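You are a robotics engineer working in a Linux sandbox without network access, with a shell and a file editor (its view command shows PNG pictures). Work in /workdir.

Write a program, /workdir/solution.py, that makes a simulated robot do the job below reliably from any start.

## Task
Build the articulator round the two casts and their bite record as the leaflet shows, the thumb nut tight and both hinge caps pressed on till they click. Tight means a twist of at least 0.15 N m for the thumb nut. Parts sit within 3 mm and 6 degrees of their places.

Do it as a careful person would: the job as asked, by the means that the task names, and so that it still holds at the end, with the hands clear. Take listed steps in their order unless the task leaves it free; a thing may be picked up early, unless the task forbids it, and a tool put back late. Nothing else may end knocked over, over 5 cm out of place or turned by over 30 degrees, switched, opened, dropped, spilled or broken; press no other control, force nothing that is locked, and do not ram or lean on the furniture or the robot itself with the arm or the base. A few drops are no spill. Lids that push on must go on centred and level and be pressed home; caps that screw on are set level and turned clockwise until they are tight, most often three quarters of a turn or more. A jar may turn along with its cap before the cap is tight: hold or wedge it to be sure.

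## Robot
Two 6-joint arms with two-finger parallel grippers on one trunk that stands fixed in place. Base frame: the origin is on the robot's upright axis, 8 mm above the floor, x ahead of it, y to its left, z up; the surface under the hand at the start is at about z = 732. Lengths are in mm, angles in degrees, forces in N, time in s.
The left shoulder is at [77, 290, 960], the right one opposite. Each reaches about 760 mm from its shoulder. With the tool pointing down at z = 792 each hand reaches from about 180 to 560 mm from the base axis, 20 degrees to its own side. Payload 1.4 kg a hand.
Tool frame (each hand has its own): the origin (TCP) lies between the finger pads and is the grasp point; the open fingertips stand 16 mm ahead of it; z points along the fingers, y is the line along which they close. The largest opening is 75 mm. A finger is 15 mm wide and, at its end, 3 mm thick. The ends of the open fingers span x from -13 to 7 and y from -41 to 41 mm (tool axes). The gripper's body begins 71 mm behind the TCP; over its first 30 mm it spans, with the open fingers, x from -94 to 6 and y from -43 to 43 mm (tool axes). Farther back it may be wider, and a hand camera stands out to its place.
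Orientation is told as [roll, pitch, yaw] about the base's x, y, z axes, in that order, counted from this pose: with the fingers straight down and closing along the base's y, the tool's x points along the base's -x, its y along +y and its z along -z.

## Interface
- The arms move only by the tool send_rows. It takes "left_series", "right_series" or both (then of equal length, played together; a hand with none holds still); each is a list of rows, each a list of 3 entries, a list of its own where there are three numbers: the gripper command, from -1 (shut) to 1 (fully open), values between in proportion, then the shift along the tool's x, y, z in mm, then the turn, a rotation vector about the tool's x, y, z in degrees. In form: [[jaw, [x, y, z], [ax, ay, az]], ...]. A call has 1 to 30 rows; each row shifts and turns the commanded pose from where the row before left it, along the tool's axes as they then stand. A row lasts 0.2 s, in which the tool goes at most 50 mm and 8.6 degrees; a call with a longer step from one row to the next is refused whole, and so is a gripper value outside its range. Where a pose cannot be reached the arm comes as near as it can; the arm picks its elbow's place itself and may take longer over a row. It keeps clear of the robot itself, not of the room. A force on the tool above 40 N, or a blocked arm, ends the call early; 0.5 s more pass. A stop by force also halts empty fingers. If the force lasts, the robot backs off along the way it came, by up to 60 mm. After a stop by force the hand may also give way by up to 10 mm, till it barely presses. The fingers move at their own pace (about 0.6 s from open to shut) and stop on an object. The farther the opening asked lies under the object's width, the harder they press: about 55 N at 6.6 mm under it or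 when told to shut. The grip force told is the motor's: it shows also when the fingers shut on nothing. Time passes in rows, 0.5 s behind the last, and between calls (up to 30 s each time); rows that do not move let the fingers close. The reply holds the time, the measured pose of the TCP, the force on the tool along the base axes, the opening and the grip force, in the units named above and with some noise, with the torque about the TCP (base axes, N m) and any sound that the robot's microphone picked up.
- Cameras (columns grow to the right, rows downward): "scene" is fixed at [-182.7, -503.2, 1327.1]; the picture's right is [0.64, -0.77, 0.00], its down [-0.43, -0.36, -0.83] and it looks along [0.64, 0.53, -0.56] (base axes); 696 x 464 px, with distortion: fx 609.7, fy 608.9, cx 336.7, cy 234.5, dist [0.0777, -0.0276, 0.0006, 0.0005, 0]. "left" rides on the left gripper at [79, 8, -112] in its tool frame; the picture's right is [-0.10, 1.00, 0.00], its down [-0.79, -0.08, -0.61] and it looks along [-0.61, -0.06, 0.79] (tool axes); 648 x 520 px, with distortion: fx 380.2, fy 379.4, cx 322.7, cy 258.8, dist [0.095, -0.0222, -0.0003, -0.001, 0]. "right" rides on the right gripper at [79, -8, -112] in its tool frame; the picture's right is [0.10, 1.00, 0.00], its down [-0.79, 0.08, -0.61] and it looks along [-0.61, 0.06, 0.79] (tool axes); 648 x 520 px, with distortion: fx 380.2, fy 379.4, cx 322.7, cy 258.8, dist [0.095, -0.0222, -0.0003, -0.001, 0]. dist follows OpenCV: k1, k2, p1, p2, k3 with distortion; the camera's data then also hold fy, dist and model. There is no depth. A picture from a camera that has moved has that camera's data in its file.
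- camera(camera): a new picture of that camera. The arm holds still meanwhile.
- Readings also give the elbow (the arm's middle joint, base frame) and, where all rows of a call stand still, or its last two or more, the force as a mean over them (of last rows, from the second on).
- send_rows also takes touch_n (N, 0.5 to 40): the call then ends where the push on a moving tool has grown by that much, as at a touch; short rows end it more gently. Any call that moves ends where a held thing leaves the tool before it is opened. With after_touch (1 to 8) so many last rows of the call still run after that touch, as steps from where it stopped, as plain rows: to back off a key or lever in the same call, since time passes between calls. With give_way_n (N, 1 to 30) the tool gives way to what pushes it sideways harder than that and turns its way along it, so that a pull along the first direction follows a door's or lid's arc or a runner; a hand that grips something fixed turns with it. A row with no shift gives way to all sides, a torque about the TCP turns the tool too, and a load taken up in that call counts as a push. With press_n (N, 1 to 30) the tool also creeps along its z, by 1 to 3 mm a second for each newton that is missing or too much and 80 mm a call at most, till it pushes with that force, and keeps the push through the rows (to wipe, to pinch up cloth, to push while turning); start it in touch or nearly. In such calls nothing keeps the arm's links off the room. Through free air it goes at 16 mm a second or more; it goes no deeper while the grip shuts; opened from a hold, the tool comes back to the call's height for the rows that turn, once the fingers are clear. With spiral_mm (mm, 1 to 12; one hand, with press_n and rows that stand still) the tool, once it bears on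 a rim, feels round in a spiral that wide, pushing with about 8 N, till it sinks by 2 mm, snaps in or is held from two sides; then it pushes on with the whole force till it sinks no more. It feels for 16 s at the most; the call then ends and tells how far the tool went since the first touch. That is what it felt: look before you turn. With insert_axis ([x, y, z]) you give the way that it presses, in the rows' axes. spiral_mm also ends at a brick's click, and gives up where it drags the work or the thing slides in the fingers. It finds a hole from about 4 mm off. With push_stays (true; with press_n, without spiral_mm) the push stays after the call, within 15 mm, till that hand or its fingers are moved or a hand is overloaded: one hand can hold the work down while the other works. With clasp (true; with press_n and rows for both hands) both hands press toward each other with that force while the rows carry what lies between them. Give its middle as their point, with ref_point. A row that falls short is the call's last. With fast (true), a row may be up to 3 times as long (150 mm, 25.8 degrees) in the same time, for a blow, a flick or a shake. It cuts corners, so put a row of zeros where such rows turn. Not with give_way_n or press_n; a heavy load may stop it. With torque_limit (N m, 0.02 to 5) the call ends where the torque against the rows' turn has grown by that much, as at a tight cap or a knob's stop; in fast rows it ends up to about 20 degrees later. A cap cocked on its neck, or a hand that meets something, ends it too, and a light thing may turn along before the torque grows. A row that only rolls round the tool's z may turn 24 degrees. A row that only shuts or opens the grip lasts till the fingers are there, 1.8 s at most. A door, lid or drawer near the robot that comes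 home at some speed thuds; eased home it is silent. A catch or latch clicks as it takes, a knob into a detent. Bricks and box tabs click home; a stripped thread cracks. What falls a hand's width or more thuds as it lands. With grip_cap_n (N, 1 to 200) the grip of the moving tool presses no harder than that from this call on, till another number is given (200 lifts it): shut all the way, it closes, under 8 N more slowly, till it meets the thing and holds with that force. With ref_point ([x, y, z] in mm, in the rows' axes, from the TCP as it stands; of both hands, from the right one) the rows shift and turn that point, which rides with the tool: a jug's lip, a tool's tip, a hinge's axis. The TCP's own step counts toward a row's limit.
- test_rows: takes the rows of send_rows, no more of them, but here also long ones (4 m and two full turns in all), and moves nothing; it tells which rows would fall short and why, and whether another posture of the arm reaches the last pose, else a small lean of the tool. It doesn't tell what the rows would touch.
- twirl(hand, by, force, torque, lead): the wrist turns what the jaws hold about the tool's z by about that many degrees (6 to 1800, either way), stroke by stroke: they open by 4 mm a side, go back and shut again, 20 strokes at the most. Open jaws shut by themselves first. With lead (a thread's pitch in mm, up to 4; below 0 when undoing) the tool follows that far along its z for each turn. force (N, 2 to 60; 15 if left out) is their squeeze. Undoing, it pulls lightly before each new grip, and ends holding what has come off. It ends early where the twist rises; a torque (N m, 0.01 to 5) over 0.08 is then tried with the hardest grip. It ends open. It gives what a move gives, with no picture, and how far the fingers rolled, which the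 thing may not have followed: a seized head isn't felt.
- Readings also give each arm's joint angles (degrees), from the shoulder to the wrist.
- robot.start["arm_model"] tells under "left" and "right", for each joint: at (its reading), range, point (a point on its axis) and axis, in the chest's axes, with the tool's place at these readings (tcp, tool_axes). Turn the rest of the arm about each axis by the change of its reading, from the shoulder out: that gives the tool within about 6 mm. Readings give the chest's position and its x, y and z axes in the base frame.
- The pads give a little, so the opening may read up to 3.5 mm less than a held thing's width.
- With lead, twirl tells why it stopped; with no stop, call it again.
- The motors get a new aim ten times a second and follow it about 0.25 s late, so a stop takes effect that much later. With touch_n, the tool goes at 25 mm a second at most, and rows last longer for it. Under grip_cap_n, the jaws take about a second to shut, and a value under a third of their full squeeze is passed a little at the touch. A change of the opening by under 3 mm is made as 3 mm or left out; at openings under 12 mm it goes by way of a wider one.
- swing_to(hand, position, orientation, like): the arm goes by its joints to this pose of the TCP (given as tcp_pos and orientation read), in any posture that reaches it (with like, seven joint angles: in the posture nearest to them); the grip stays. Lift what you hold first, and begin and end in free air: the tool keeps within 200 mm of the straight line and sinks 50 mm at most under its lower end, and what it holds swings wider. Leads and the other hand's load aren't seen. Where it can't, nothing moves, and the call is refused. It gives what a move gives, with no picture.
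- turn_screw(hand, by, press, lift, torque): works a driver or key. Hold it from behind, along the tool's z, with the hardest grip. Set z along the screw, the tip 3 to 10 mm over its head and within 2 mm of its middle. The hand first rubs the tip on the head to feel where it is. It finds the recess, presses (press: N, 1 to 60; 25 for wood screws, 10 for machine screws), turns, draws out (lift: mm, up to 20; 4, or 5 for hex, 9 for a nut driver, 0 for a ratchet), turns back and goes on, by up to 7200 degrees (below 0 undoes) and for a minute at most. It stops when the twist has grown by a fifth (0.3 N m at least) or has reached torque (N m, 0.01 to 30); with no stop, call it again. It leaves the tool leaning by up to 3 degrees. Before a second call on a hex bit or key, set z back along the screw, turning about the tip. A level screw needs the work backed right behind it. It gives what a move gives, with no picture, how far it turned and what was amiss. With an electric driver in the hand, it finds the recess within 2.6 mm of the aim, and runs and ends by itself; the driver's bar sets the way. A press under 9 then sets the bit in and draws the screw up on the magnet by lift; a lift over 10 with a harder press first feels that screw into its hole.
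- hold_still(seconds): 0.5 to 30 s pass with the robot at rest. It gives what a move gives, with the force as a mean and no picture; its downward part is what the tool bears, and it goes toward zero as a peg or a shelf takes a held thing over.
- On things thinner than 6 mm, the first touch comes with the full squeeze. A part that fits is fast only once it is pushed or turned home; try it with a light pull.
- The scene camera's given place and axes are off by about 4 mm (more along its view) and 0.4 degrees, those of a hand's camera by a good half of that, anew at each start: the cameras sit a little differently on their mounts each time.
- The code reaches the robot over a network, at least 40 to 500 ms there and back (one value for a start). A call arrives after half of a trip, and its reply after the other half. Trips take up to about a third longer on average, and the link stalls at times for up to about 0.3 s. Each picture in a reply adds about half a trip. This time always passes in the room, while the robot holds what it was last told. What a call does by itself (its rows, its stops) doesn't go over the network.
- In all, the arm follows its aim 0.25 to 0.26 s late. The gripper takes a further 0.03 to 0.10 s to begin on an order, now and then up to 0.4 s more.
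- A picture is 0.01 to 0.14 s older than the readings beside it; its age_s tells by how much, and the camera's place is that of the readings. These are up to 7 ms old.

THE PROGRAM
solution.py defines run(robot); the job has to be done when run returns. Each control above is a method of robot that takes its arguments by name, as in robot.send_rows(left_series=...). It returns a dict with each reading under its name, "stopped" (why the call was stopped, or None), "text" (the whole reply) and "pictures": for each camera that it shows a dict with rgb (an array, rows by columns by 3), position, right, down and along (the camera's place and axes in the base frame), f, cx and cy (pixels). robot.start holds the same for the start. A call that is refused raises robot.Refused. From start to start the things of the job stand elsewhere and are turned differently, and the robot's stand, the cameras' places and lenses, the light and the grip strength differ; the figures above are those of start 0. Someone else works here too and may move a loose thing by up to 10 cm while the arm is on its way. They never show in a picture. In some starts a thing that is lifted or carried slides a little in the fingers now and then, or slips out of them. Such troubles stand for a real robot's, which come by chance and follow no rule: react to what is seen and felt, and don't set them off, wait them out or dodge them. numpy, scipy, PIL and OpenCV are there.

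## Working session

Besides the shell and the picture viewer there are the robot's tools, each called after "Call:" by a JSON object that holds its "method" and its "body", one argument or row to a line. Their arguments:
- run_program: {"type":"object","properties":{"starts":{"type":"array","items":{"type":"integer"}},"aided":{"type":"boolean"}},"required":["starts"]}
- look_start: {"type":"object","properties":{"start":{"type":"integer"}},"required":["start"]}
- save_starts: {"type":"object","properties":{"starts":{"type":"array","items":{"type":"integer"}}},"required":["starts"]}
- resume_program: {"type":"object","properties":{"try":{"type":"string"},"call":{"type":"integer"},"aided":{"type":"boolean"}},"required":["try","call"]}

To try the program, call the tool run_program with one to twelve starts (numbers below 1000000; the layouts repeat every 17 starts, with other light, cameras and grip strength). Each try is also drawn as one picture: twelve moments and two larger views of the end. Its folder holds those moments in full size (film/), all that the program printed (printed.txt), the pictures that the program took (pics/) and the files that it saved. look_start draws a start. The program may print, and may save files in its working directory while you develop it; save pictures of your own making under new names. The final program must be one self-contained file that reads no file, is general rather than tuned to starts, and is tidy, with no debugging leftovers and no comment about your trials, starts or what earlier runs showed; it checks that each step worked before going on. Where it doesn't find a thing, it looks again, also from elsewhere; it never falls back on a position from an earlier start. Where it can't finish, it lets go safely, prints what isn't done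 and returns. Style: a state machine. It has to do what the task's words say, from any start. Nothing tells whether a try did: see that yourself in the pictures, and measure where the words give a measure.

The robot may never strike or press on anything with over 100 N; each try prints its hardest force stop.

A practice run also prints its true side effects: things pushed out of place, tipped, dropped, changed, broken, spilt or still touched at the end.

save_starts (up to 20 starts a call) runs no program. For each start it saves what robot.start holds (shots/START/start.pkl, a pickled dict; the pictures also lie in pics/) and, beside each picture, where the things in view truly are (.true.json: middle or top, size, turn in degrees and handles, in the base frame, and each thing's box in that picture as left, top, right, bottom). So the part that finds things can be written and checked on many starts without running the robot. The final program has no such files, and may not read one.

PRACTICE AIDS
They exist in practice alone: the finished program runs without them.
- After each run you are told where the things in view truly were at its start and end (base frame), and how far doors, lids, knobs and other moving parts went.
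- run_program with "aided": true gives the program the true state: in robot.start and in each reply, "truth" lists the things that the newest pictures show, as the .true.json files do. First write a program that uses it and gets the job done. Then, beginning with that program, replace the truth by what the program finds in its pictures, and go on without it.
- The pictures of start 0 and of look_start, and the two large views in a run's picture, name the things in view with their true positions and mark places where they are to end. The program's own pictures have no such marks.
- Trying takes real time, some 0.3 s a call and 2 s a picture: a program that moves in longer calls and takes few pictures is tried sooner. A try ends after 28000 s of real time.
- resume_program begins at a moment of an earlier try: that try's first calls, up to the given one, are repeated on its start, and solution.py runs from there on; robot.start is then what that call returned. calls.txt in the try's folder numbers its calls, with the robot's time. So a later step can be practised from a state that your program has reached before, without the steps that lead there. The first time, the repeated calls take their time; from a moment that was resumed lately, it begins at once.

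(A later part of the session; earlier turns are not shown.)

```bash
cd /workdir && cat src/j_job.py
```

```text
# ---------------------------------------------------------------------------
# The job: each state does one thing, checks it, and names the state to follow
# ---------------------------------------------------------------------------

VIEWPOINTS = ((330, 90, 1005, 0, 15), (380, 60, 1010, 0, 28), (290, 80, 990, 0, 0), (290, 300, 990, 0, 0),
              (370, 290, 1030, 0, 27), (400, 370, 1030, 20, 20))
SWINGS = (0, -15, 15, -28)                          # degrees by which the viewpoints are turned, survey by survey
NEAR, FAR = (150, 210), (270, 220, 170)             # mm between the fingers and what the camera looks at
PECKS = ((0, 0), (0, 0), (0.9, 0), (-0.9, 0), (0, 0.9), (0, -0.9), (0, 0), (1.2, 1.2), (-1.2, -1.2), (-1.2, 1.2), (1.2, -1.2))
DIP = np.array([0, 0.45, 0, 0, 0, 0])
WITH_PLAY = (LOWER_CAST, RECORD, UPPER_CAST, ARM, NUT, CAP)
WELL_SEATED, JUST_SEATED = (2.2, 4.0), (3.0, 6.0)   # mm and degrees
MOST_SETBACKS, MOST_VISITS = 10, 60
MOST_TURNS, MOST_RETIGHTENINGS = 10, 3
BEARING_DOWN, DRAWING = 8.0, 4.0                    # N
BINDING, TIGHT = 0.17, 0.42                         # N m as read, of which about 0.1 is the joints' friction


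def viewpoints(side, swing):
    return [pose((x, side * y, z), rot("z", side * (yaw + swing)) @ rot("y", -tilt) @ DOWNWARD) for x, y, z, yaw, tilt in VIEWPOINTS]


class Job:
    def __init__(self, robot):
        self.robot, self.world = robot, World(robot)
        self.hand = self.world.left
        self.part = self.move = self.touch = self.stroke = None
        self.retightenings = 0
        self.visits, self.setbacks, self.silent_presses = (collections.Counter() for _ in range(3))

    def run(self):
        state = self.prepare
        while state:
            self.visits[state.__name__, self.part] += 1
            if self.visits[state.__name__, self.part] > MOST_VISITS:
                state = self.finish
            try:
                self.listen()
                state = state()
            except (Setback, self.robot.Refused) as trouble:
                print(f"{state.__name__}, {self.part.name if self.part else 'bench'}: {trouble}")
                self.setbacks[self.part] += 1
                if state in (self.approach, self.grip, self.insert):
                    self.part.mishaps[self.move.hand, self.move.grip, self.move.tilt] += 1.5
                state = self.recover if self.setbacks[self.part] <= MOST_SETBACKS + 3 else self.finish

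    # What is at hand

    @property
    def due(self):
        return next((part for part in self.world.parts if not part.done), None)

    @property
    def held(self):
        return self.part if self.part and self.part.parent is self.hand.tool else None

    @property
    def emptied(self):
        return self.held and self.hand.gap < self.move.grip.width / 3

    @property
    def target(self):
        if self.move.stopover:
            return self.move.stopover[0].placed @ self.move.stopover[1]
        return self.world.seat_of(self.part)

    @property
    def mouth(self):
        return self.mouth_of(self.move.stopover[0] if self.move.stopover else self.world.frame)

    @property
    def lead(self):
        return apply(self.part.rest, self.part.kind.lead)

    @property
    def lead_in_view(self):
        _, down, along = apply(inverse(self.hand.camera.rest), self.lead)
        return abs(down) < 0.58 * along

    @property
    def height(self):
        return self.height_over(self.target)

    @property
    def skew(self):
        """How far the upper cast is turned against the arm."""
        return wrap(yaw_of(self.world.named["upper cast"].placed) - yaw_of(self.world.named["arm"].placed))

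    @property
    def askew(self):
        return abs(self.skew) > 2.8 and self.retightenings < MOST_RETIGHTENINGS

    def mouth_of(self, holder):
        return {self.world.bench: 0, self.world.stand: 25}.get(holder, self.part.kind.mouth)

    def height_over(self, place):
        return apply(self.part.placed - place, self.part.kind.lead)[2]

    def holding_at(self, height, aside=(0, 0)):
        return shifted(self.target, (*aside, height)) @ inverse(self.part.rest)

    def listen(self):
        """A cap clicks as it goes home, and pops as it comes off."""
        caps = [part for part in self.world.parts if part.kind is CAP]
        while self.hand.sounds:
            clicked = self.hand.sounds.pop(0) != "pop"
            if self.part in caps:
                self.part.fastened = clicked
            elif not clicked:
                for cap in caps:
                    cap.fastened = False

    def accept(self):
        part = self.part
        limits = WELL_SEATED if self.setbacks[part] < 2 else JUST_SEATED
        part.set_on = part.parent is self.world.frame and (part.fastened or part.sits(self.world.seat_of(part), limits))
        return part.set_on

    # Movements

    def travel(self, hand, joints):
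        hand.synchronise()
        if np.abs(joints - hand.joints).max() > 1:
            held = self.held if hand is self.hand else None
            for leg in Room(self.world, hand, [held], other_joints=hand.other.joints).way(joints, held):
                hand.follow(leg)

    def go_to(self, tool):
        self.travel(self.hand, self.hand.joints_for(tool))

    def take_over(self, hand, opening):
        self.travel(hand.other, PARKED)
        self.hand = hand
        if hand.opening != opening:
            hand.set_jaws(opening)

    def rise(self, by):
        hand, tool = self.hand, self.hand.tool.placed
        goal = withdrawn(tool, by) if hand.opening else shifted(tool, by * UP)
        hand.follow(hand.line(hand.joints, within_range(hand.joints_for(goal)), 6))

    def watch(self, complaint):
        """Complains unless the part shows where it should be, or something stands in front of it."""
        sight = self.world.look(self.hand)
        if self.part not in (*sight.confirmed, *sight.screened) or self.emptied:
            raise Setback(complaint)
        return sight

    def look_round(self, point, distances=NEAR):
        for hand in (self.hand, self.hand.other):
            for tool in Room(self.world, hand).vantages(point, distances):
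                self.take_over(hand, WIDE_OPEN)
                self.go_to(tool)
                yield self.world.look(hand)

    def look_from_aside(self):
        """Only the free hand's camera shows well how the held part lies along the other camera's line of sight."""
        other, lead, sights = self.hand.other, apply(self.part.placed, self.part.kind.lead), []
        self.world.belief.loosen(self.part, self.part.possible(in_fingers(self.part.rest, SLIDING / 50)), 1.0)
        with contextlib.suppress(Setback):
            for tool in Room(self.world, other, other_joints=self.hand.joints).vantages(lead, NEAR):
                self.travel(other, other.joints_for(tool))
                sights.append(self.world.look(other))
        self.travel(other, PARKED)
        return sights

    def track_down(self, sights):
        """Where the sights seem to show the part fallen, looks closer; tells whether it is there."""
        world, part = self.world, self.part
        placed = Hunt(world, part, sights).find()
        if placed is not None:
            placed = Hunt(world, part, sights + list(self.look_round(apply(placed, part.shape.middle)))).confirm(placed)
        if placed is not None and not part.found:
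            world.settle(part, placed)
        return part.found

    def touch_down(self):
        """Sets the shut fingers' tips on the part; gives the point of them that bears."""
        def tips(above):
            return touching(touch.attitude, self.part.middle + touch.spot + above * UP)

        touch, hand, tip = self.touch, self.touch.hand, fingertip(self.touch.attitude)
        self.take_over(hand, HALF_OPEN)
        self.go_to(tips(16))
        self.watch("it is not under the fingers")
        hand.set_jaws(0, 30)
        hand.settle(tips(5), tip, slack=1.5)
        for above in (1, -1.5):
            hand.creep(tips(above), tip, free=False)
        return tip

    def lift_off(self):
        self.hand.relax()
        self.rise(20)
        self.hand.set_jaws(HALF_OPEN)

    def take_hold(self):
        """From now on the part rides with the tool; the fingers have squared and centred it."""
        part, move, tool = self.part, self.move, self.hand.tool
        missed = to_twist(inverse(tool.placed @ pose(PAD)) @ part.placed @ move.pick @ pose(PAD))
        rest = pose(PAD) @ from_twist(missed * [1, 0, 1, 0, 1, 0]) @ pose(-PAD) @ inverse(move.place)
        move.origin = part.parent, part.rest @ move.pick @ inverse(move.place)
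        part.attach(tool, rest, in_fingers(rest, spread([0.6, 0.4, 0.5], [0.7, 1.5, 0.8])))

    def give_up_hold(self):
        parent = self.move.stopover[0] if self.move.stopover else self.world.frame
        self.part.attach(parent, inverse(parent.placed) @ self.part.placed, spread([0.6, 0.6, 1.0], 1.2))
        self.part.lie_flat()

    def set_down(self):
        """Lowers the held part onto whatever lies under it."""
        room, skin = Room(self.world, self.hand, [self.part]), apply(self.part.placed, self.part.shape.skin)
        drop = next((drop for drop in range(0, 400, 2) if room.distances(skin - drop * UP).min() < 1), 0)
        self.hand.synchronise()
        self.hand.glide(shifted(self.hand.tool.placed, -drop * UP), free=False)

    def align(self, gate, aside):
        """Poises the part so that a dip of the shoulder alone takes it through the height gate."""
        def poised():
            return hand.tool_at(hand.joints_for(self.holding_at(gate, aside)) - DIP)

        hand = self.hand
        for _ in range(3):
            off = hand.missing(poised(), self.lead)
            hand.settle(poised(), self.lead, 1 if norm(off[:3]) < 6 else 3)
            if norm(off[:3]) < 6 and norm(off[3:]) < np.radians(2):
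                return
            self.watch("it is not seen in the fingers")

    def lower(self, gate, aside):
        """Goes down in steps, the smallest where the part may meet something, and pushes only where it stops."""
        push, goal, lowest = 0.0, gate - 1, self.height
        while push < 6 and self.height > -4 and not self.part.fastened:
            self.hand.creep(self.holding_at(goal, aside), self.lead, -push * UP, free=False)
            self.listen()
            push, lowest = push + 2.5 if lowest - self.height < 1 else 0, min(lowest, self.height)
            goal = self.height - (5 if self.part.kind.proud + 2 < self.height < self.mouth - 4 else 2.5)
        self.hand.relax()
        self.world.jostle()

    def centre(self, watched, offset=np.eye(4)):
        """Eases what the fingers hold, with more force where it sticks, till the watched parts lie about their places."""
        hand, force = self.hand, NO_FORCE
        for clear in (1, 1.2, 2, 2.5, 3, 3):
            shifts, turns, _ = zip(*(part.misfit(self.world.frame.placed @ offset @ part.seat) for part in watched))
            shift, middle = np.mean(shifts, 0), np.mean([part.middle for part in watched], 0)
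            if norm(shift[:2]) < 1 and abs(turns[0]) < min(2, 100 / watched[0].shape.radius):
                break
            lift = np.clip(clear - shift[2], 0, 2)
            goal = pose(middle - shift * [1, 1, 0] + lift * UP, rot("z", -turns[0])) @ pose(-middle) @ hand.tool.placed
            hand.creep(goal, PAD, force, free=False)
            if not self.held:
                force = np.clip(force + hand.missing(goal, PAD)[:3] * [0.7, 0.7, 0], -5, 5)
                hand.relax()
            self.world.jostle(0.3)
            self.world.look(hand)

    # States: finding and fetching

    def prepare(self):
        for hand in self.world.hands:
            self.travel(hand, PARKED)
            for opening in (WIDE_OPEN / 2, WIDE_OPEN):
                hand.set_jaws(opening)
                self.world.study_fingers(hand)
        return self.survey

    def survey(self):
        """Both hands look over the bench; only a good fit of the frame shows that a hand's errors have been learnt."""
        def look_from(hand, tools):
            for tool in tools:
                self.take_over(hand, WIDE_OPEN)
                self.go_to(tool)
                best[hand] = max(best[hand], world.look(hand).confirmed.get(world.frame, 0))

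        world, tried, best = self.world, self.visits["survey", None], collections.Counter()
        for hand in world.hands:
            look_from(hand, viewpoints(SIDE[hand.name], SWINGS[(tried - 1) % len(SWINGS)]))
        if world.site is None:
            print("the frame is nowhere to be seen")
            return self.start_afresh if tried < 2 * len(SWINGS) else self.finish
        for hand in world.hands:
            if best[hand] < SURE_FIT:
                look_from(hand, Room(world, hand).vantages(world.frame.middle, FAR))
        world.site = world.frame.placed
        return self.start_afresh if min(best.values()) < SURE_FIT and tried < 3 else self.choose

    def start_afresh(self):
        self.world = World(self.robot)
        self.hand, reply = self.world.left, self.robot.hold_still(seconds=0.5)
        for hand in self.world.hands:
            hand.take(reply)
        return self.prepare

    def choose(self):
        """A part that is missing is sought at once, and again when its turn has come."""
        world = self.world
        missing = (thing for thing in (world.frame, *world.parts) if not thing.found)
        self.part = next((thing for thing in missing if thing is world.frame or not self.visits["search", thing]), self.due)
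        if self.part is None:
            return self.inspect
        if not self.part.found:
            return self.search
        if not self.part.set_on:
            return self.look_ahead
        return self.reach_nut if self.part.kind is NUT else self.press

    def look_ahead(self):
        """A loose part that the growing articulator would wall in is put aside beforehand."""
        world = self.world
        for i, part in enumerate(world.parts):
            if part.found and part.parent is world.bench and part is not self.part:
                later = Planner(world, part, to_come=world.parts[:i])
                if cheapest(later.picks) > 12:
                    picks = Planner(world, part).picks
                    self.move = cheapest(picks) < cheapest(later.picks) - 6 and later.next_move(picks)
                    if self.move:
                        self.part = part
                        return self.approach
        return self.plan

    def plan(self):
        self.move = Planner(self.world, self.part).next_move()
        return self.approach if self.move else self.make_room

    def make_room(self):
        """No grasp serves: the part is drawn to where one does, or else a part that is in the way is put aside."""
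        world, part = self.world, self.part
        self.touch = Planner(world, part).drag()
        if self.touch:
            return self.draw
        loose = [other for other in world.parts if other.found and not other.set_on and other is not part]
        nearest = sorted(loose, key=lambda other: norm(other.middle - part.middle))[:3]
        for others in (others for count in (1, 2, 3) for others in itertools.combinations(nearest, count)):
            without = Planner(world, part, others)
            if without.picks or without.drag():
                planner = Planner(world, others[0])
                self.move = planner.picks and planner.next_move(planner.picks)
                if self.move:
                    self.part = others[0]
                    return self.approach
        raise Setback("no grasp takes it to its seat")

    def draw(self):
        part, tip = self.part, self.touch_down()
        hand, start = self.hand, self.hand.tool.placed
        hand.lean([hand.joints], DRAWING, tip)
        hand.follow(hand.line(hand.joints, hand.joints_for(shifted(hand.tool.placed, self.touch.shift)), 4), -DRAWING * UP, tip, False)
        drawn = shifted(part.placed, apply(hand.tool.placed - start, tip) * [1, 1, 0])
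        part.rest = inverse(part.parent.placed) @ drawn
        part.unsettle()
        self.lift_off()
        self.watch("it did not follow the fingers")
        return self.choose

    def approach(self):
        part, move = self.part, self.move
        self.take_over(move.hand, move.grip.opening)
        planned = part.placed
        self.go_to(withdrawn(planned @ move.pick, hover(part.shape, planned, planned @ move.pick)))
        self.watch("it is no longer there")
        change = to_twist(inverse(planned @ move.pick) @ part.placed @ move.pick)
        return self.choose if norm(change[:3]) > 6 or norm(change[3:]) > np.radians(8) else self.grip

    def grip(self):
        part, move, hand = self.part, self.move, self.hand
        clear = hover(part.shape, part.placed, part.placed @ move.pick)
        hand.settle(withdrawn(part.placed @ move.pick, clear - 2), slack=4)
        hand.glide(withdrawn(part.placed @ move.pick, 5), 6)
        self.watch("it is not between the fingers")
        if norm(hand.missing(part.placed @ move.pick, PAD)[[0, 1, 5]] * [1, 1, 30]) > 12:
            raise Setback("it has moved")
        hand.settle(part.placed @ move.pick, slack=1.2)
        if norm(hand.missing(part.placed @ move.pick, PAD)[:3]) > 4:
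            raise Setback("the fingers do not get round it")
        hand.set_jaws(0, part.kind.squeeze)
        if not -5 < hand.gap - move.grip.width < 4:
            raise Setback(f"the fingers closed to {hand.gap} mm")
        self.take_hold()
        return self.lift

    def lift(self):
        holder, rest = self.move.origin
        self.rise(np.clip(self.mouth_of(holder) + 25 - self.height_over(holder.placed @ rest), 10, 120))
        self.watch("it did not come up with the fingers")
        return self.carry if self.height_over(holder.placed @ rest) > self.mouth_of(holder) + 12 else self.lift

    def carry(self):
        part, move = self.part, self.move
        slide = to_twist(pose(-PAD) @ part.rest @ move.place @ pose(PAD))
        if norm(slide * [1, 1, 1, 40, 40, 40]) > 5:
            if Room(self.world, self.hand, [part]).cost(self.holding_at(0), self.mouth + 15, move.grip.opening) > 14:
                return self.turn_back
        return self.bring

    def turn_back(self):
        """The part is put down to be gripped anew."""
        self.move.stopover = Planner(self.world, self.part).resting_place(self.move)
        return self.bring

    def bring(self):
        self.go_to(self.holding_at(self.mouth + 15))
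        assured = self.watch("it is not seen in the fingers").shows_articulator or self.move.stopover
        if not assured and not any(sight.shows_articulator for sight in self.look_from_aside()):
            self.world.frame.found = False
            raise Setback("the frame is not where it was")
        off = self.hand.missing(self.holding_at(self.mouth + 15), self.lead)
        return self.insert if norm(off * [1, 1, 1, 80, 80, 80]) < 12 else self.carry

    # States: fitting

    def insert(self):
        gate = self.mouth
        for tried, aside in enumerate(PECKS):
            if (tried or not self.lead_in_view) and not any(aside):
                self.look_from_aside()
            self.align(gate, aside)
            self.lower(gate, aside)
            self.watch("it is not seen in the fingers")
            if self.height < self.part.kind.proud:
                return self.release if self.move.stopover or self.part.fastened else self.true_up
            gate = min(self.height, self.mouth)
        raise Setback("it does not go in")

    def true_up(self):
        if self.part.kind in WITH_PLAY:
            self.centre([self.part])
        return self.release

    def release(self):
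        self.give_up_hold()
        self.hand.set_jaws(self.move.grip.opening)
        self.rise(hover(self.part.shape, self.part.placed, self.hand.tool.placed))
        return self.verify

    def verify(self):
        part = self.part
        self.world.jostle(0.5)
        if part in self.world.look(self.hand).confirmed and (self.move.stopover or self.accept()):
            return self.choose
        self.world.belief.loosen(part, part.possible(PLAY), 1.0)
        if not sum(part in sight.confirmed for sight in itertools.islice(self.look_round(part.middle), 2)):
            raise Setback("it is not where it was put")
        if not (self.move.stopover or self.accept()):
            raise Setback("it does not sit right")
        return self.choose

    # States: fastening

    def reach_nut(self):
        self.stroke = stroke = Planner(self.world, self.part).stroke()
        self.take_over(stroke.hand, stroke.opening)
        self.go_to(stroke.tool(self.part.middle + 24 * UP, stroke.halfway))
        self.watch("it is not on the stud")
        self.hand.glide(stroke.tool(self.part.middle + 4 * UP, stroke.halfway))
        return self.grip_nut

    def grip_nut(self):
        nut, hand, stroke = self.part, self.hand, self.stroke
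        yaw = stroke.halfway if nut.fastened else stroke.first - 2 * STROKE_STEP
        hand.follow(stroke.arc(nut.middle + 2 * UP, yaw))
        self.world.jostle()
        self.world.belief.loosen(nut, spread([0, 0, 0.6], 0), 1.0)
        self.watch("it is not on the stud")
        hand.settle(stroke.tool(nut.middle + 1.0 * UP, yaw), slack=2)
        hand.set_jaws(0, nut.kind.squeeze / (2 if nut.fastened else 1))
        if not -4 < hand.gap - nut.kind.grips[0].width < 4:
            raise Setback(f"the fingers closed to {hand.gap} mm")
        if not nut.fastened:
            return self.straighten_cast
        return self.slacken if self.askew else self.centre_arm

    def straighten_cast(self):
        """As long as nothing bears down on it, the upper cast turns along with the nut."""
        stroke = self.stroke
        middle = stroke.middle
        for lift in (1, 2, 3):
            self.world.jostle(0.5)
            self.world.look(self.hand)
            if -0.5 < self.skew < 3:
                break
            self.hand.follow(stroke.arc(middle + lift * UP, stroke.yaw + 1.3 * (1.5 - self.skew)), free=False)
        return self.tighten

    def tighten(self):
        """Turns on step by step, reading the twist, till the stroke ends or the nut stands against the full twist."""
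        nut, hand, stroke = self.part, self.hand, self.stroke
        path = np.array([hand.joints] + stroke.drawn_arc(self.world.place_of(nut)))
        ways = np.tanh((path[np.minimum(np.arange(len(path)) + 8, len(path) - 1)] - np.roll(path, 1, 0)) / 0.02)
        at, twist, wary, firm = 0, 0.0, 0, 0
        hand.lean([hand.joints], BEARING_DOWN)
        while at < len(path) - 1 and not nut.fastened:
            steps = (8, 16, 24) if not wary else (4,) if twist < TIGHT else (1,)
            stops = np.unique(np.minimum(at + np.array(steps), len(path) - 1))
            hand.squeeze = 60 if wary else nut.kind.squeeze
            hand.lean(path[stops] + hand.friction_at(path[at]) * ways[stops], BEARING_DOWN, twist=max(twist - 0.1, 0))
            at, twist = stops[-1], hand.reading("torque")[2]
            wary = 4 if twist > BINDING else max(wary - 1, 0)
            firm = firm + (3 if twist > TIGHT else 1) if twist > TIGHT - 0.07 else 0
            nut.fastened = firm >= 6
        hand.relax()
        return self.centre_arm if nut.fastened else self.open_nut

    def open_nut(self):
        self.hand.set_jaws(self.stroke.opening)
        self.stroke.turned += max(self.stroke.first - self.stroke.yaw, 90)
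        if self.stroke.turned > MOST_TURNS * 360 and not self.part.fastened:
            self.part.set_on = False
            raise Setback("it does not get tight")
        return self.grip_nut

    def slacken(self):
        """Undoes the nut just enough for the upper cast to come free of the arm."""
        stroke = self.stroke
        self.part.fastened = False
        self.retightenings += 1
        self.hand.squeeze = 60
        self.hand.follow(stroke.arc(stroke.middle + 0.5 * UP, stroke.yaw + 36), free=False)
        self.world.jostle()
        return self.straighten_cast

    def centre_arm(self):
        """The tight nut is a handle for the arm and the upper cast, whose teeth can also push the bite record back."""
        record, *top = (self.world.named[name] for name in ("bite record", "arm", "upper cast"))
        self.world.jostle(0.5)
        self.world.look(self.hand)
        if self.askew:
            return self.open_nut
        for overshoot in (1.5, 2.3, 3.1):
            stray = max(apply(record.rest - record.seat, [(0, 0, 0), (-22, 0, 0)])[:, :2], key=norm)
            if norm(stray) > 1.6:
                x, y = -overshoot * unit(stray)
                self.centre(top, upright(x, 1.15 * y, 0, -y))
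        self.centre(top, upright(0, 0, 0, -self.skew / 6))
        self.hand.set_jaws(self.stroke.opening)
        self.rise(24)
        self.world.jostle()
        self.watch("it is not on the stud")
        return self.choose

    def press(self):
        """Presses the cap with the shut fingers' tips, harder and harder till it clicks."""
        self.touch = min(Planner(self.world, self.part).touches(np.zeros(3)), key=lambda touch: touch.cost, default=None)
        if not self.touch:
            raise Setback("neither hand gets at it")
        tip = self.touch_down()
        for force in range(6, 36, 4):
            self.hand.lean([self.hand.joints], force, tip)
            self.listen()
            if self.part.fastened:
                break
        self.lift_off()
        return self.check_cap

    def check_cap(self):
        """A cap that gives no click when pressed again, but stands no higher than its seat, has clicked unheard."""
        cap = self.part
        self.world.jostle(0.5)
        self.world.belief.loosen(cap, spread([0, 0, 1.5], 0), 1.0)
        self.watch("it is not on its post")
        self.silent_presses[cap] += not cap.fastened
        if not cap.fastened and self.silent_presses[cap] % 2 == 0:
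            cap.fastened = cap.set_on = cap.misfit(self.world.seat_of(cap))[0][2] < 1.3
        if not cap.fastened:
            raise Setback("it did not click")
        return self.choose

    def inspect(self):
        world = self.world
        world.jostle()
        for _ in self.look_round(apply(world.frame.placed, (9, 0, 70))):
            pass
        movable = [part for part in world.parts if part.kind in (RECORD, UPPER_CAST, ARM, NUT, CAP, PIN)]
        if self.visits["inspect", None] > 3 or all(part.sits(world.place_of(part), WELL_SEATED) for part in movable):
            return self.finish
        self.part = world.named["thumb nut"]
        return self.reach_nut

    # States: setbacks and the end

    def recover(self):
        part, hand, world = self.part, self.hand, self.world
        hand.synchronise()
        if self.held and not self.emptied:
            self.rise(np.clip(self.mouth + 15 - self.height, 10, 100))
            world.belief.loosen(part, part.possible(SLID), 1.0)
            world.look(hand)
            return self.carry if self.setbacks[part] % 2 and world.frame.found else self.turn_back
        if self.held:
            part.attach(world.bench, inverse(world.bench.placed) @ part.placed, ANYWHERE)
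            part.found, part.fallen = False, True
        if hand.opening == 0:
            hand.set_jaws(hand.gap + SPARE_OPENING)
        self.rise(30)
        return self.look_again if self.setbacks[part] <= MOST_SETBACKS else self.finish

    def look_again(self):
        """A part that does not show where it should be has been moved; after more than one setback it may have toppled."""
        part = self.part
        if part in self.world.parts and part.parent:
            suspect = part.loose and self.setbacks[part] > 1
            part.unsettle()
            scores = (sight.confirmed.get(part, 0) for sight in self.look_round(part.middle))
            if not (part.found and any(score > (SURE_FIT if suspect else GOOD_FIT) for score in scores)):
                part.found = part.set_on = part.fastened = False
                part.fallen |= suspect
        return self.choose

    def search(self):
        """Looks round where the thing last was, and from there on all over the bench."""
        world, sought = self.world, self.part
        last = np.r_[(sought if sought.parent else world.frame).middle[:2], world.bench.placed[2, 3]]
        spots = apply(world.site, list(itertools.product((-110, 60, 230), range(-420, 421, 168), [0])))
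        for spot in (last, *spots[np.argsort(norm(spots - last))]):
            sights = list(itertools.takewhile(lambda _: not sought.found, self.look_round(spot, FAR)))
            if sought.found or (sought.parent and sought is not world.frame and self.track_down(sights)):
                return self.choose
        print(f"the {sought.name} is nowhere to be seen")
        return self.choose if self.visits["search", sought] < 3 else self.finish

    def finish(self):
        with contextlib.suppress(Setback, self.robot.Refused):
            if self.held:
                self.set_down()
        for hand in (self.hand, self.hand.other):
            try:
                if hand.opening == 0:
                    hand.set_jaws(hand.gap + SPARE_OPENING)
                self.travel(hand, PARKED)
            except (Setback, self.robot.Refused) as trouble:
                print(f"the {hand.name} hand is not clear: {trouble}")
        for part in self.world.parts:
            if not part.set_on:
                print(f"not done: the {part.name} is not fitted")
            elif not part.done:
                print(f"not done: the {part.name} is not fastened")
            elif not part.sits(self.world.place_of(part), JUST_SEATED):
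                print(f"not done: the {part.name} sits off its place")


def run(robot):
    Job(robot).run()
```

```bash
cd /workdir
cat src/i_planner.py
```

```text
# ---------------------------------------------------------------------------
# Choosing grasps and ways that are within reach and clear of everything
# ---------------------------------------------------------------------------

TILTS = [quarter + tilt for quarter in (-180, -90, 0, 90) for tilt in (0, 12, 24, 36, 44, 49, 54, 66, 78)]
CARRY_HEIGHT = 75.0
STOPOVER_COST = 4.0
STROKE_STEP = 8.0
PARKED = np.array([-20.0, -13.0, 108.0, 60.0, 90.0, 0.0])


def block(*spans):
    return halfspaces(list(itertools.product(*spans)))


TRUNK = [block((-200, 168), (-470, 470), (820, 905)), block((-200, 50), (-50, 50), (0, 1800))]
BENCH = block((-200, 1500), (-1500, 1500), (-100, 0))
SURROUNDINGS = [block((-400, 500), (-1200, -495), (-100, 185)), block((50, 500), (-1200, -570), (0, 420)),
                block((345, 600), (-1200, 1200), (0, 1200)), block((-200, 500), (462, 1200), (0, 70))]
WRIST_BALLS = np.array([(x, y, -88, 20) for x in (-78, -55, -32, -10) for y in (-34, -11, 11, 34)]
                       + [(-44, 0, z, 38) for z in (-120, -145, -170)]
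                       + [(x, 0, -132 + 0.2 * x, 12) for x in (5, 25, 45, 62)] + [(84, 0, -119, 23)], float)


@functools.lru_cache(maxsize=None)
def gripper_balls(gap):
    """Rows of centre and radius that fill the fingers, the wrist and the camera."""
    balls, sections = [], np.array(FINGER_SECTIONS[::-1], float)
    for z in (14, 9, 3, -4, -12, -21, -32, -45, -60):
        back, inner, outer = (np.interp(z, sections[:, 0], column) for column in sections.T[1:])
        radius = (outer - inner) / 2
        for x in np.linspace(back + radius, 6.2 - radius, int((6.2 - back) / (5 + radius)) + 2):
            balls += [(x, side * (gap / 2 + inner + radius), z, radius) for side in (1, -1)]
    return np.vstack([balls, WRIST_BALLS])


def arm_balls(hand, joints, tool_balls):
    points, axes, _ = chain(hand.name, joints)
    wrist_motor = points[4] + 60 * SIDE[hand.name] * axes[4]
    links = np.vstack([np.linspace(points[2], points[3], 7), points[3:5].mean(0), wrist_motor])
    return (np.vstack([apply(hand.tool_at(joints), tool_balls[:, :3]), links]),
            np.r_[tool_balls[:, 3], np.full(len(links), 45.0)])


class Room:
    """All that one arm has to keep clear of: the things but for those left out, and the parts to come at their places."""

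    def __init__(self, world, hand, left_out=(), to_come=(), other_joints=PARKED):
        self.hand, self.bench = hand, world.bench.placed[2, 3]
        self.things = [planes for part in to_come for planes in screens_of(part.shape, world.place_of(part))]
        for thing in world.things:
            if thing.found and thing not in left_out:
                margin = [0, 0, 0, 8 * (thing is world.leaflet)]
                self.things += [planes - margin for planes in screens_of(thing.shape, thing.placed)]
        solids = self.things + TRUNK + [BENCH @ inverse(world.bench.placed)]
        if world.site is not None:
            solids += [planes @ inverse(world.site) for planes in SURROUNDINGS]
        self.planes, self.firsts = np.vstack(solids), np.cumsum([0] + [len(planes) for planes in solids[:-1]])
        self.other = arm_balls(hand.other, other_joints, WRIST_BALLS)

    def distances(self, points):
        return np.maximum.reduceat(self.planes[:, :3] @ points.T + self.planes[:, 3:], self.firsts).min(0)

    def clearance(self, joints, tool_balls):
        centres, radii = arm_balls(self.hand, joints, tool_balls)
        between = (cdist(centres, self.other[0]) - self.other[1]).min(1) - 20
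        return (np.minimum(self.distances(centres), between) - radii).min()

    def way(self, goal, held=None):
        """Legs of joint angles from here to the goal: up, across and down."""
        hand, balls = self.hand, gripper_balls(round(self.hand.gap))
        if held:
            balls = np.vstack([balls, np.c_[apply(held.rest, held.shape.skin), np.full(len(held.shape.skin), 2.0)]])
        ends = [hand.tool_at(joints) for joints in (hand.joints, goal)]
        heights = [(apply(end, balls[:, :3])[:, 2] - balls[:, 3]).min() - self.bench for end in ends]
        wanted = [min(self.clearance(hand.joints, balls) - 2, 8), 18, min(self.clearance(goal, balls) - 2, 8)]
        direct = hand.line(hand.joints, goal, 15)
        if len(direct) < 6 and min(self.clearance(joints, balls) for joints in direct) > min(wanted):
            return [direct]
        best = -np.inf, None
        for level, pull in itertools.product(CARRY_HEIGHT + np.arange(0, 160, 25), (0, 60, 130)):
            stops = [hand.joints, *(self.above(end, level - height, pull) for end, height in zip(ends, heights)), goal]
            legs = [hand.line(a, b, pace) for a, b, pace in zip(stops, stops[1:], (15, 22, 15))]
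            short = min(min(self.clearance(joints, balls) for joints in leg) - need for leg, need in zip(legs, wanted))
            if short > best[0]:
                best = short, [leg for leg, start in zip(legs, stops) if np.abs(leg[-1] - start).max() > 0.5]
            if short > 0:
                break
        if best[0] < -8:
            raise Setback("there is no clear way")
        return best[1]

    def above(self, tool, rise, pull):
        return within_range(self.hand.joints_for(shifted(tool, rot("z", self.bearing(tool[:3, 3])) @ [-pull, 0, max(rise, 0)])))

    def bearing(self, point):
        x, y, _ = point - SHOULDER * [1, SIDE[self.hand.name], 1]
        return np.degrees(np.arctan2(y, x))

    def vantages(self, point, distances):
        """Poses of the tool from which its camera has a good view of the point."""
        for side in (-1, 1):
            for swing, tilt, away in itertools.product((25, 55, 70), (32, 20, 5, -10, 42), distances):
                attitude = rot("z", self.bearing(point) + side * swing) @ rot("y", -tilt) @ DOWNWARD
                tool = pose(point, attitude) @ pose((0.35 * away - 36, 0, -away))
                if self.strain(tool, 0) < 3 and self.clearance(self.hand.joints_for(tool), gripper_balls(WIDE_OPEN)) > 20:
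                    yield tool
                    break

    def strain(self, tool, rise):
        """How awkward it is for the arm to go straight up and down between the tool's pose and the rise above it."""
        cost = 0.0
        for lift in (0, rise):
            joints = self.hand.joints_for(shifted(tool, lift * UP))
            if leeway(joints) < 2:
                return np.inf
            cost += (max(0, 10 - leeway(joints)) / 8) ** 2 + (max(0, 60 - joints[2]) / 18) ** 2
            cost += (joints[5] / 130) ** 2 + ((joints[4] - 90) / 50) ** 2
        return cost

    def crowding(self, tool, rise, opening, watched):
        """How near the arm comes to other things there, and whether they hide the watched point."""
        balls = gripper_balls(opening).copy()
        balls[:, 3] += np.clip(0.12 * (9 - balls[:, 2]), 0, 5)
        clear = min(self.clearance(self.hand.joints_for(shifted(tool, lift * UP)), balls) for lift in (4, rise / 2, rise))
        eye = apply(tool, self.hand.camera.rest[:3, 3]) + rise / 2 * UP
        if clear < 0.5:
            return np.inf
        return (max(0, 6 - clear) / 2) ** 2 + 0.7 * hidden(self.things, eye, watched[None])[0]

    def cost(self, tool, rise, opening):
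        strain = self.strain(tool, rise)
        return strain if strain == np.inf else strain + self.crowding(tool, rise, opening, apply(tool, PAD))


@dataclass
class Move:
    """One carry of a part; pick and place are the tool's poses in the part's axes."""
    cost: float
    hand: Hand
    grip: Grip
    tilt: float
    pick: np.ndarray
    place: np.ndarray
    stopover: tuple = None      # what it is put on and where, if that is not yet its seat
    origin: tuple = None        # what it was taken from, and where


@dataclass
class Touch:
    """The shut fingers' tips bear on a spot of the part, counted from its middle, and may draw it along by a shift."""
    cost: float
    hand: Hand
    attitude: np.ndarray
    spot: np.ndarray
    shift: np.ndarray


@dataclass
class Stroke:
    """A grasp of the nut, counted from its middle, that the hand can turn from the yaw first down to the yaw last."""
    hand: Hand
    grasp: np.ndarray
    opening: float
    first: float
    last: float
    turned: float = 0.0

    @property
    def halfway(self):
        return (self.first + self.last) / 2

    @property
    def yaw(self):
        return self.halfway + wrap(yaw_of(self.hand.tool.placed @ inverse(self.grasp)) - self.halfway)

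    @property
    def middle(self):
        return (self.hand.tool.placed @ inverse(self.grasp))[:3, 3]

    def tool(self, middle, yaw):
        return pose(middle, rot("z", yaw)) @ self.grasp

    def arc(self, middle, yaw, pace=STROKE_STEP):
        """Joint angles that turn the hand to a yaw, while it soon gets to the given middle."""
        yaw = min(yaw, self.first + 2)
        shares = np.linspace(0, 1, max(int(abs(yaw - self.yaw) / pace) + 2, 4))[1:]
        soon = np.minimum(shares * max(abs(yaw - self.yaw) / 60, 1), 1)
        return [self.hand.joints_for(self.tool(self.middle + near * (middle - self.middle), self.yaw + share * (yaw - self.yaw)))
                for share, near in zip(shares, soon)]

    def drawn_arc(self, place):
        """The rest of the stroke, degree by degree, drawing the nut toward its place."""
        draw = np.clip(2 * (place[:3, 3] - self.middle), -3, 3) * [1, 1, 0]
        return self.arc(self.middle + draw - 0.5 * UP, self.last, 1.0)


def top_of(shape, at):
    return apply(at, np.vstack(shape.corners))[:, 2].max()


def hover(shape, at, tool):
    """How far above a grasp the tool is clear of the shape."""
    return max(top_of(shape, at) - apply(tool, PAD)[2] + 20, 30)


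def withdrawn(tool, rise):
    """The tool raised along the faces that lie between its fingers."""
    way = UP - tool[2, 1] * tool[:3, 1]
    return shifted(tool, rise * way / max(way[2], 0.75))


@functools.lru_cache(maxsize=None)
def grasp_of(grip, tilt):
    """The tool's pose in the part's axes, with the fingers leaning away from the camera by the tilt."""
    cosine, sine = np.cos(np.radians(tilt)), np.sin(np.radians(tilt))
    above_level = grip.low + 5.5 * abs(cosine) + 6 * abs(sine) - grip.level
    pad = upright(grip.x, 0, grip.level + np.clip(2 * cosine, -1, 1) * above_level, grip.yaw)
    return pad @ pose(rotation=rot("y", -tilt) @ DOWNWARD) @ pose(-PAD)


def slant(tool):
    """The cost of a grasp that is not straight from above, with the fingers side by side."""
    lean, heel = 180 - tilt_of(tool), np.degrees(np.arcsin(min(abs(tool[2, 1]), 1)))
    return (lean / 50) ** 2 + (heel / 15) ** 2 if lean < 60 and heel < 30 else np.inf


def fingertip(attitude):
    """The lowest point of the shut fingers, in the tool's axes."""
    return np.r_[np.tanh(-8 * attitude[2, :2]) * [5.5, 2.8], 15.5]


def touching(attitude, point):
    return pose(point, attitude) @ pose(-fingertip(attitude))


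def cheapest(holds):
    return min((cost for cost, _ in holds.values()), default=np.inf)


class Planner:
    def __init__(self, world, part, left_out=(), to_come=()):
        self.world, self.part = world, part
        self.rooms = [Room(world, hand, [part, *left_out], to_come) for hand in world.hands]

    def holds(self, at, mouth=0.0):
        """For each hand, grip and tilt that will do for the part at that pose: the cost and the grasp."""
        part, table, watched = self.part, {}, apply(at, self.part.shape.middle)
        turns = part.turns(np.degrees(np.arctan2(at[2, 1], at[2, 0])) if part.kind.period == ROUND else 0)
        for grip, tilt in itertools.product(part.kind.grips, TILTS):
            tools = [tool for tool in at @ turns @ grasp_of(grip, tilt) if tool[2, 2] < 0 and slant(tool) < np.inf]
            for room in self.rooms if tools else ():
                rise, key, best = max(hover(part.shape, at, tools[0]), mouth + 15), (room.hand, grip, tilt), np.inf
                strains = [room.strain(tool, rise) + slant(tool) + grip.cost / 2 + part.mishaps[key] for tool in tools]
                for i in np.argsort(strains):
                    if strains[i] >= best:
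                        break
                    cost = strains[i] + room.crowding(tools[i], rise, grip.opening, watched)
                    if cost < best:
                        best, table[key] = cost, (cost, inverse(at) @ tools[i])
        return table

    def picks(self):
        return self.holds(self.part.placed)

    def next_move(self, picks=None):
        """The first move of the cheapest way to the seat. Given picks of its own, the part only goes aside."""
        def best_move(holds, onward):
            moves = [Move(cost + onward[key][0], *key, grasp, *onward[key][1:])
                     for key, (cost, grasp) in holds.items() if key in onward]
            return min(moves, key=lambda move: move.cost, default=None)

        def cheaper(*moves):
            return min(filter(None, moves), key=lambda move: move.cost, default=None)

        to_seat, to_stopover, stops = self.holds(self.world.seat_of(self.part), self.part.kind.mouth), {}, []
        move = None if picks else best_move(self.picks, to_seat)
        picks = picks or self.picks
        for tried, stopovers in enumerate(self.stopovers(self.stances) if picks else ()):
            if move and move.cost < STOPOVER_COST + 2 + 5 * tried:
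                break
            stops += [(stop, self.holds(stop[0].placed @ stop[1], 20)) for stop in stopovers]
            for stop, holds in stops * 4:
                wobble = (apply(stop[1], self.part.shape.middle)[2] / 25) ** 2 * (stop[0] is self.world.bench)
                then = cheaper(best_move(holds, to_seat), best_move(holds, to_stopover))
                for key, (cost, grasp) in holds.items() if then else ():
                    cost += STOPOVER_COST + wobble + then.cost
                    if cost < to_stopover.get(key, [np.inf])[0]:
                        to_stopover[key] = cost, grasp, stop
            move = cheaper(move, best_move(picks, to_stopover))
        return move

    def resting_place(self, move):
        """Where the held part can be put down as it now lies in the fingers: best in the hole that it came from."""
        part, room = self.part, self.rooms[self.world.hands.index(move.hand)]
        hole = [move.origin] if move.origin[0] is not self.world.bench else []
        as_held = [part.shape.lying(part.placed[:3, :3])]
        for parent, rest in itertools.chain(hole, *self.stopovers(self.stances), *self.stopovers(as_held)):
            known = parent is self.world.bench or parent.found
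            if known and room.cost(parent.placed @ rest @ inverse(part.rest), 20, move.grip.opening) < 12:
                return parent, rest
        return move.origin

    @property
    def stances(self):
        """A part is put down no farther from upright than it lies; only the pin, which would not stand, is laid down."""
        low, high = (45, 135) if self.part.kind is PIN else (0, tilt_of(self.part.placed) + 45)
        return [stance for stance in self.part.kind.stances if low <= tilt_of(stance) < high]

    def stopovers(self, stances):
        """For one free spot after the other, the ways in which the part can be put down there."""
        world, part = self.world, self.part
        for other in world.parts:
            if other.kind is part.kind is POST and other is not part and other.parent is not world.frame:
                yield [(world.frame, other.seat)]
        reach = max(norm(apply(stance, part.shape.skin)[:, :2]).max() for stance in stances)
        grid = np.array(list(itertools.product(np.arange(-170 + reach, 150, 20), np.arange(-420, 421, 20), [8])))
        spots = apply(world.site, grid)
        free = outside(self.rooms[0].things, spots) - reach
        far = norm(spots[:, :2] - [400, 0]) + 0.6 * norm(spots - part.middle) - 3 * np.minimum(free, 25 + 50 * (len(stances) > 1))
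        far[free < 12] = np.inf
        for _ in range(5):
            if far.min() < np.inf:
                spot = spots[np.argmin(far)]
                far[norm(spots - spot) < 80] = np.inf
                yield [(world.bench, upright(*apply(inverse(world.bench.placed), spot)[:2], 0, yaw) @ stance)
                       for stance in stances for yaw in part.kind.yaws(stance, 30)]

    def drag(self):
        """The easiest way to draw the part to where it can be gripped, once it has slid off what it leans on."""
        part, lying, drags = self.part, self.world.laid_down(self.part.shape, self.part.placed), []
        skin, lengths = apply(lying, part.shape.skin), np.arange(0, 121, 10)
        for heading in range(0, 360, 20):
            way = rot("z", heading)[:, 0]
            overlaps = [(outside(self.rooms[0].things, skin + length * way) < 1).sum() for length in lengths]
            for length, overlap in zip(lengths[1:], overlaps[1:]):
                if overlap > 1.3 * overlaps[0] or not self.world.on_bench(part.middle + 2 * length * way):
                    break
                if length % 40 == 0 and not overlap and cheapest(self.holds(shifted(lying, (length - 10) * way))) < 12:
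                    drags += self.touches(length * way)
                    break
        return min(drags, key=lambda drag: drag.cost, default=None)

    def touches(self, shift):
        """The tips bear on the part behind its middle, the farther the more easily it would topple."""
        part = self.part
        column = np.arange(0, 60, 0.25)[:, None] * UP - (11 if part.kind is INCISAL_TABLE else 3) * unit(shift)
        spot = column[np.flatnonzero(outside(screens_of(part.shape, part.placed), part.middle + column) < 0.1).max(initial=0)]
        for room, swing, lean, roll in itertools.product(self.rooms, range(-50, 51, 25), (10, 22, 32, 40, 48, 55), range(-90, 91, 30)):
            attitude = rot("z", room.bearing(part.middle) + swing) @ rot("y", -lean) @ rot("z", roll) @ DOWNWARD
            cost = norm(shift) / 20 + (lean / 50) ** 2 + abs(attitude[2, 1])
            for share in (0, 1, 0.5):
                if cost < np.inf:
                    cost += room.cost(touching(attitude, part.middle + spot + share * shift), 16, 0) / 2
            if cost < np.inf:
                yield Touch(cost, room.hand, attitude, spot, shift)

    def stroke(self):
        """The longest clockwise turn that a hand can give the part where it is."""
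        part, best = self.part, (1.0, None)
        grip = part.kind.grips[0]
        for room, tilt in itertools.product(self.rooms, (15, 8, 24, 36)):
            stroke = None
            for yaw in np.arange(176, -180, -STROKE_STEP):
                if stroke is None:
                    grasp, worth = pose(-part.shape.middle) @ grasp_of(grip, tilt), -abs(tilt - 15) / 5
                    stroke = Stroke(room.hand, grasp, grip.opening, yaw, yaw)
                tool = stroke.tool(part.middle, yaw)
                cost = room.strain(tool, 3)
                if cost > 5 or room.crowding(tool, 10, stroke.opening, part.middle) > 6:
                    stroke = None
                    continue
                worth += 1 - cost / 8
                if worth > best[0]:
                    best = worth, replace(stroke, last=yaw)
        if best[1] is None:
            raise Setback("neither hand can turn it")
        return best[1]
```

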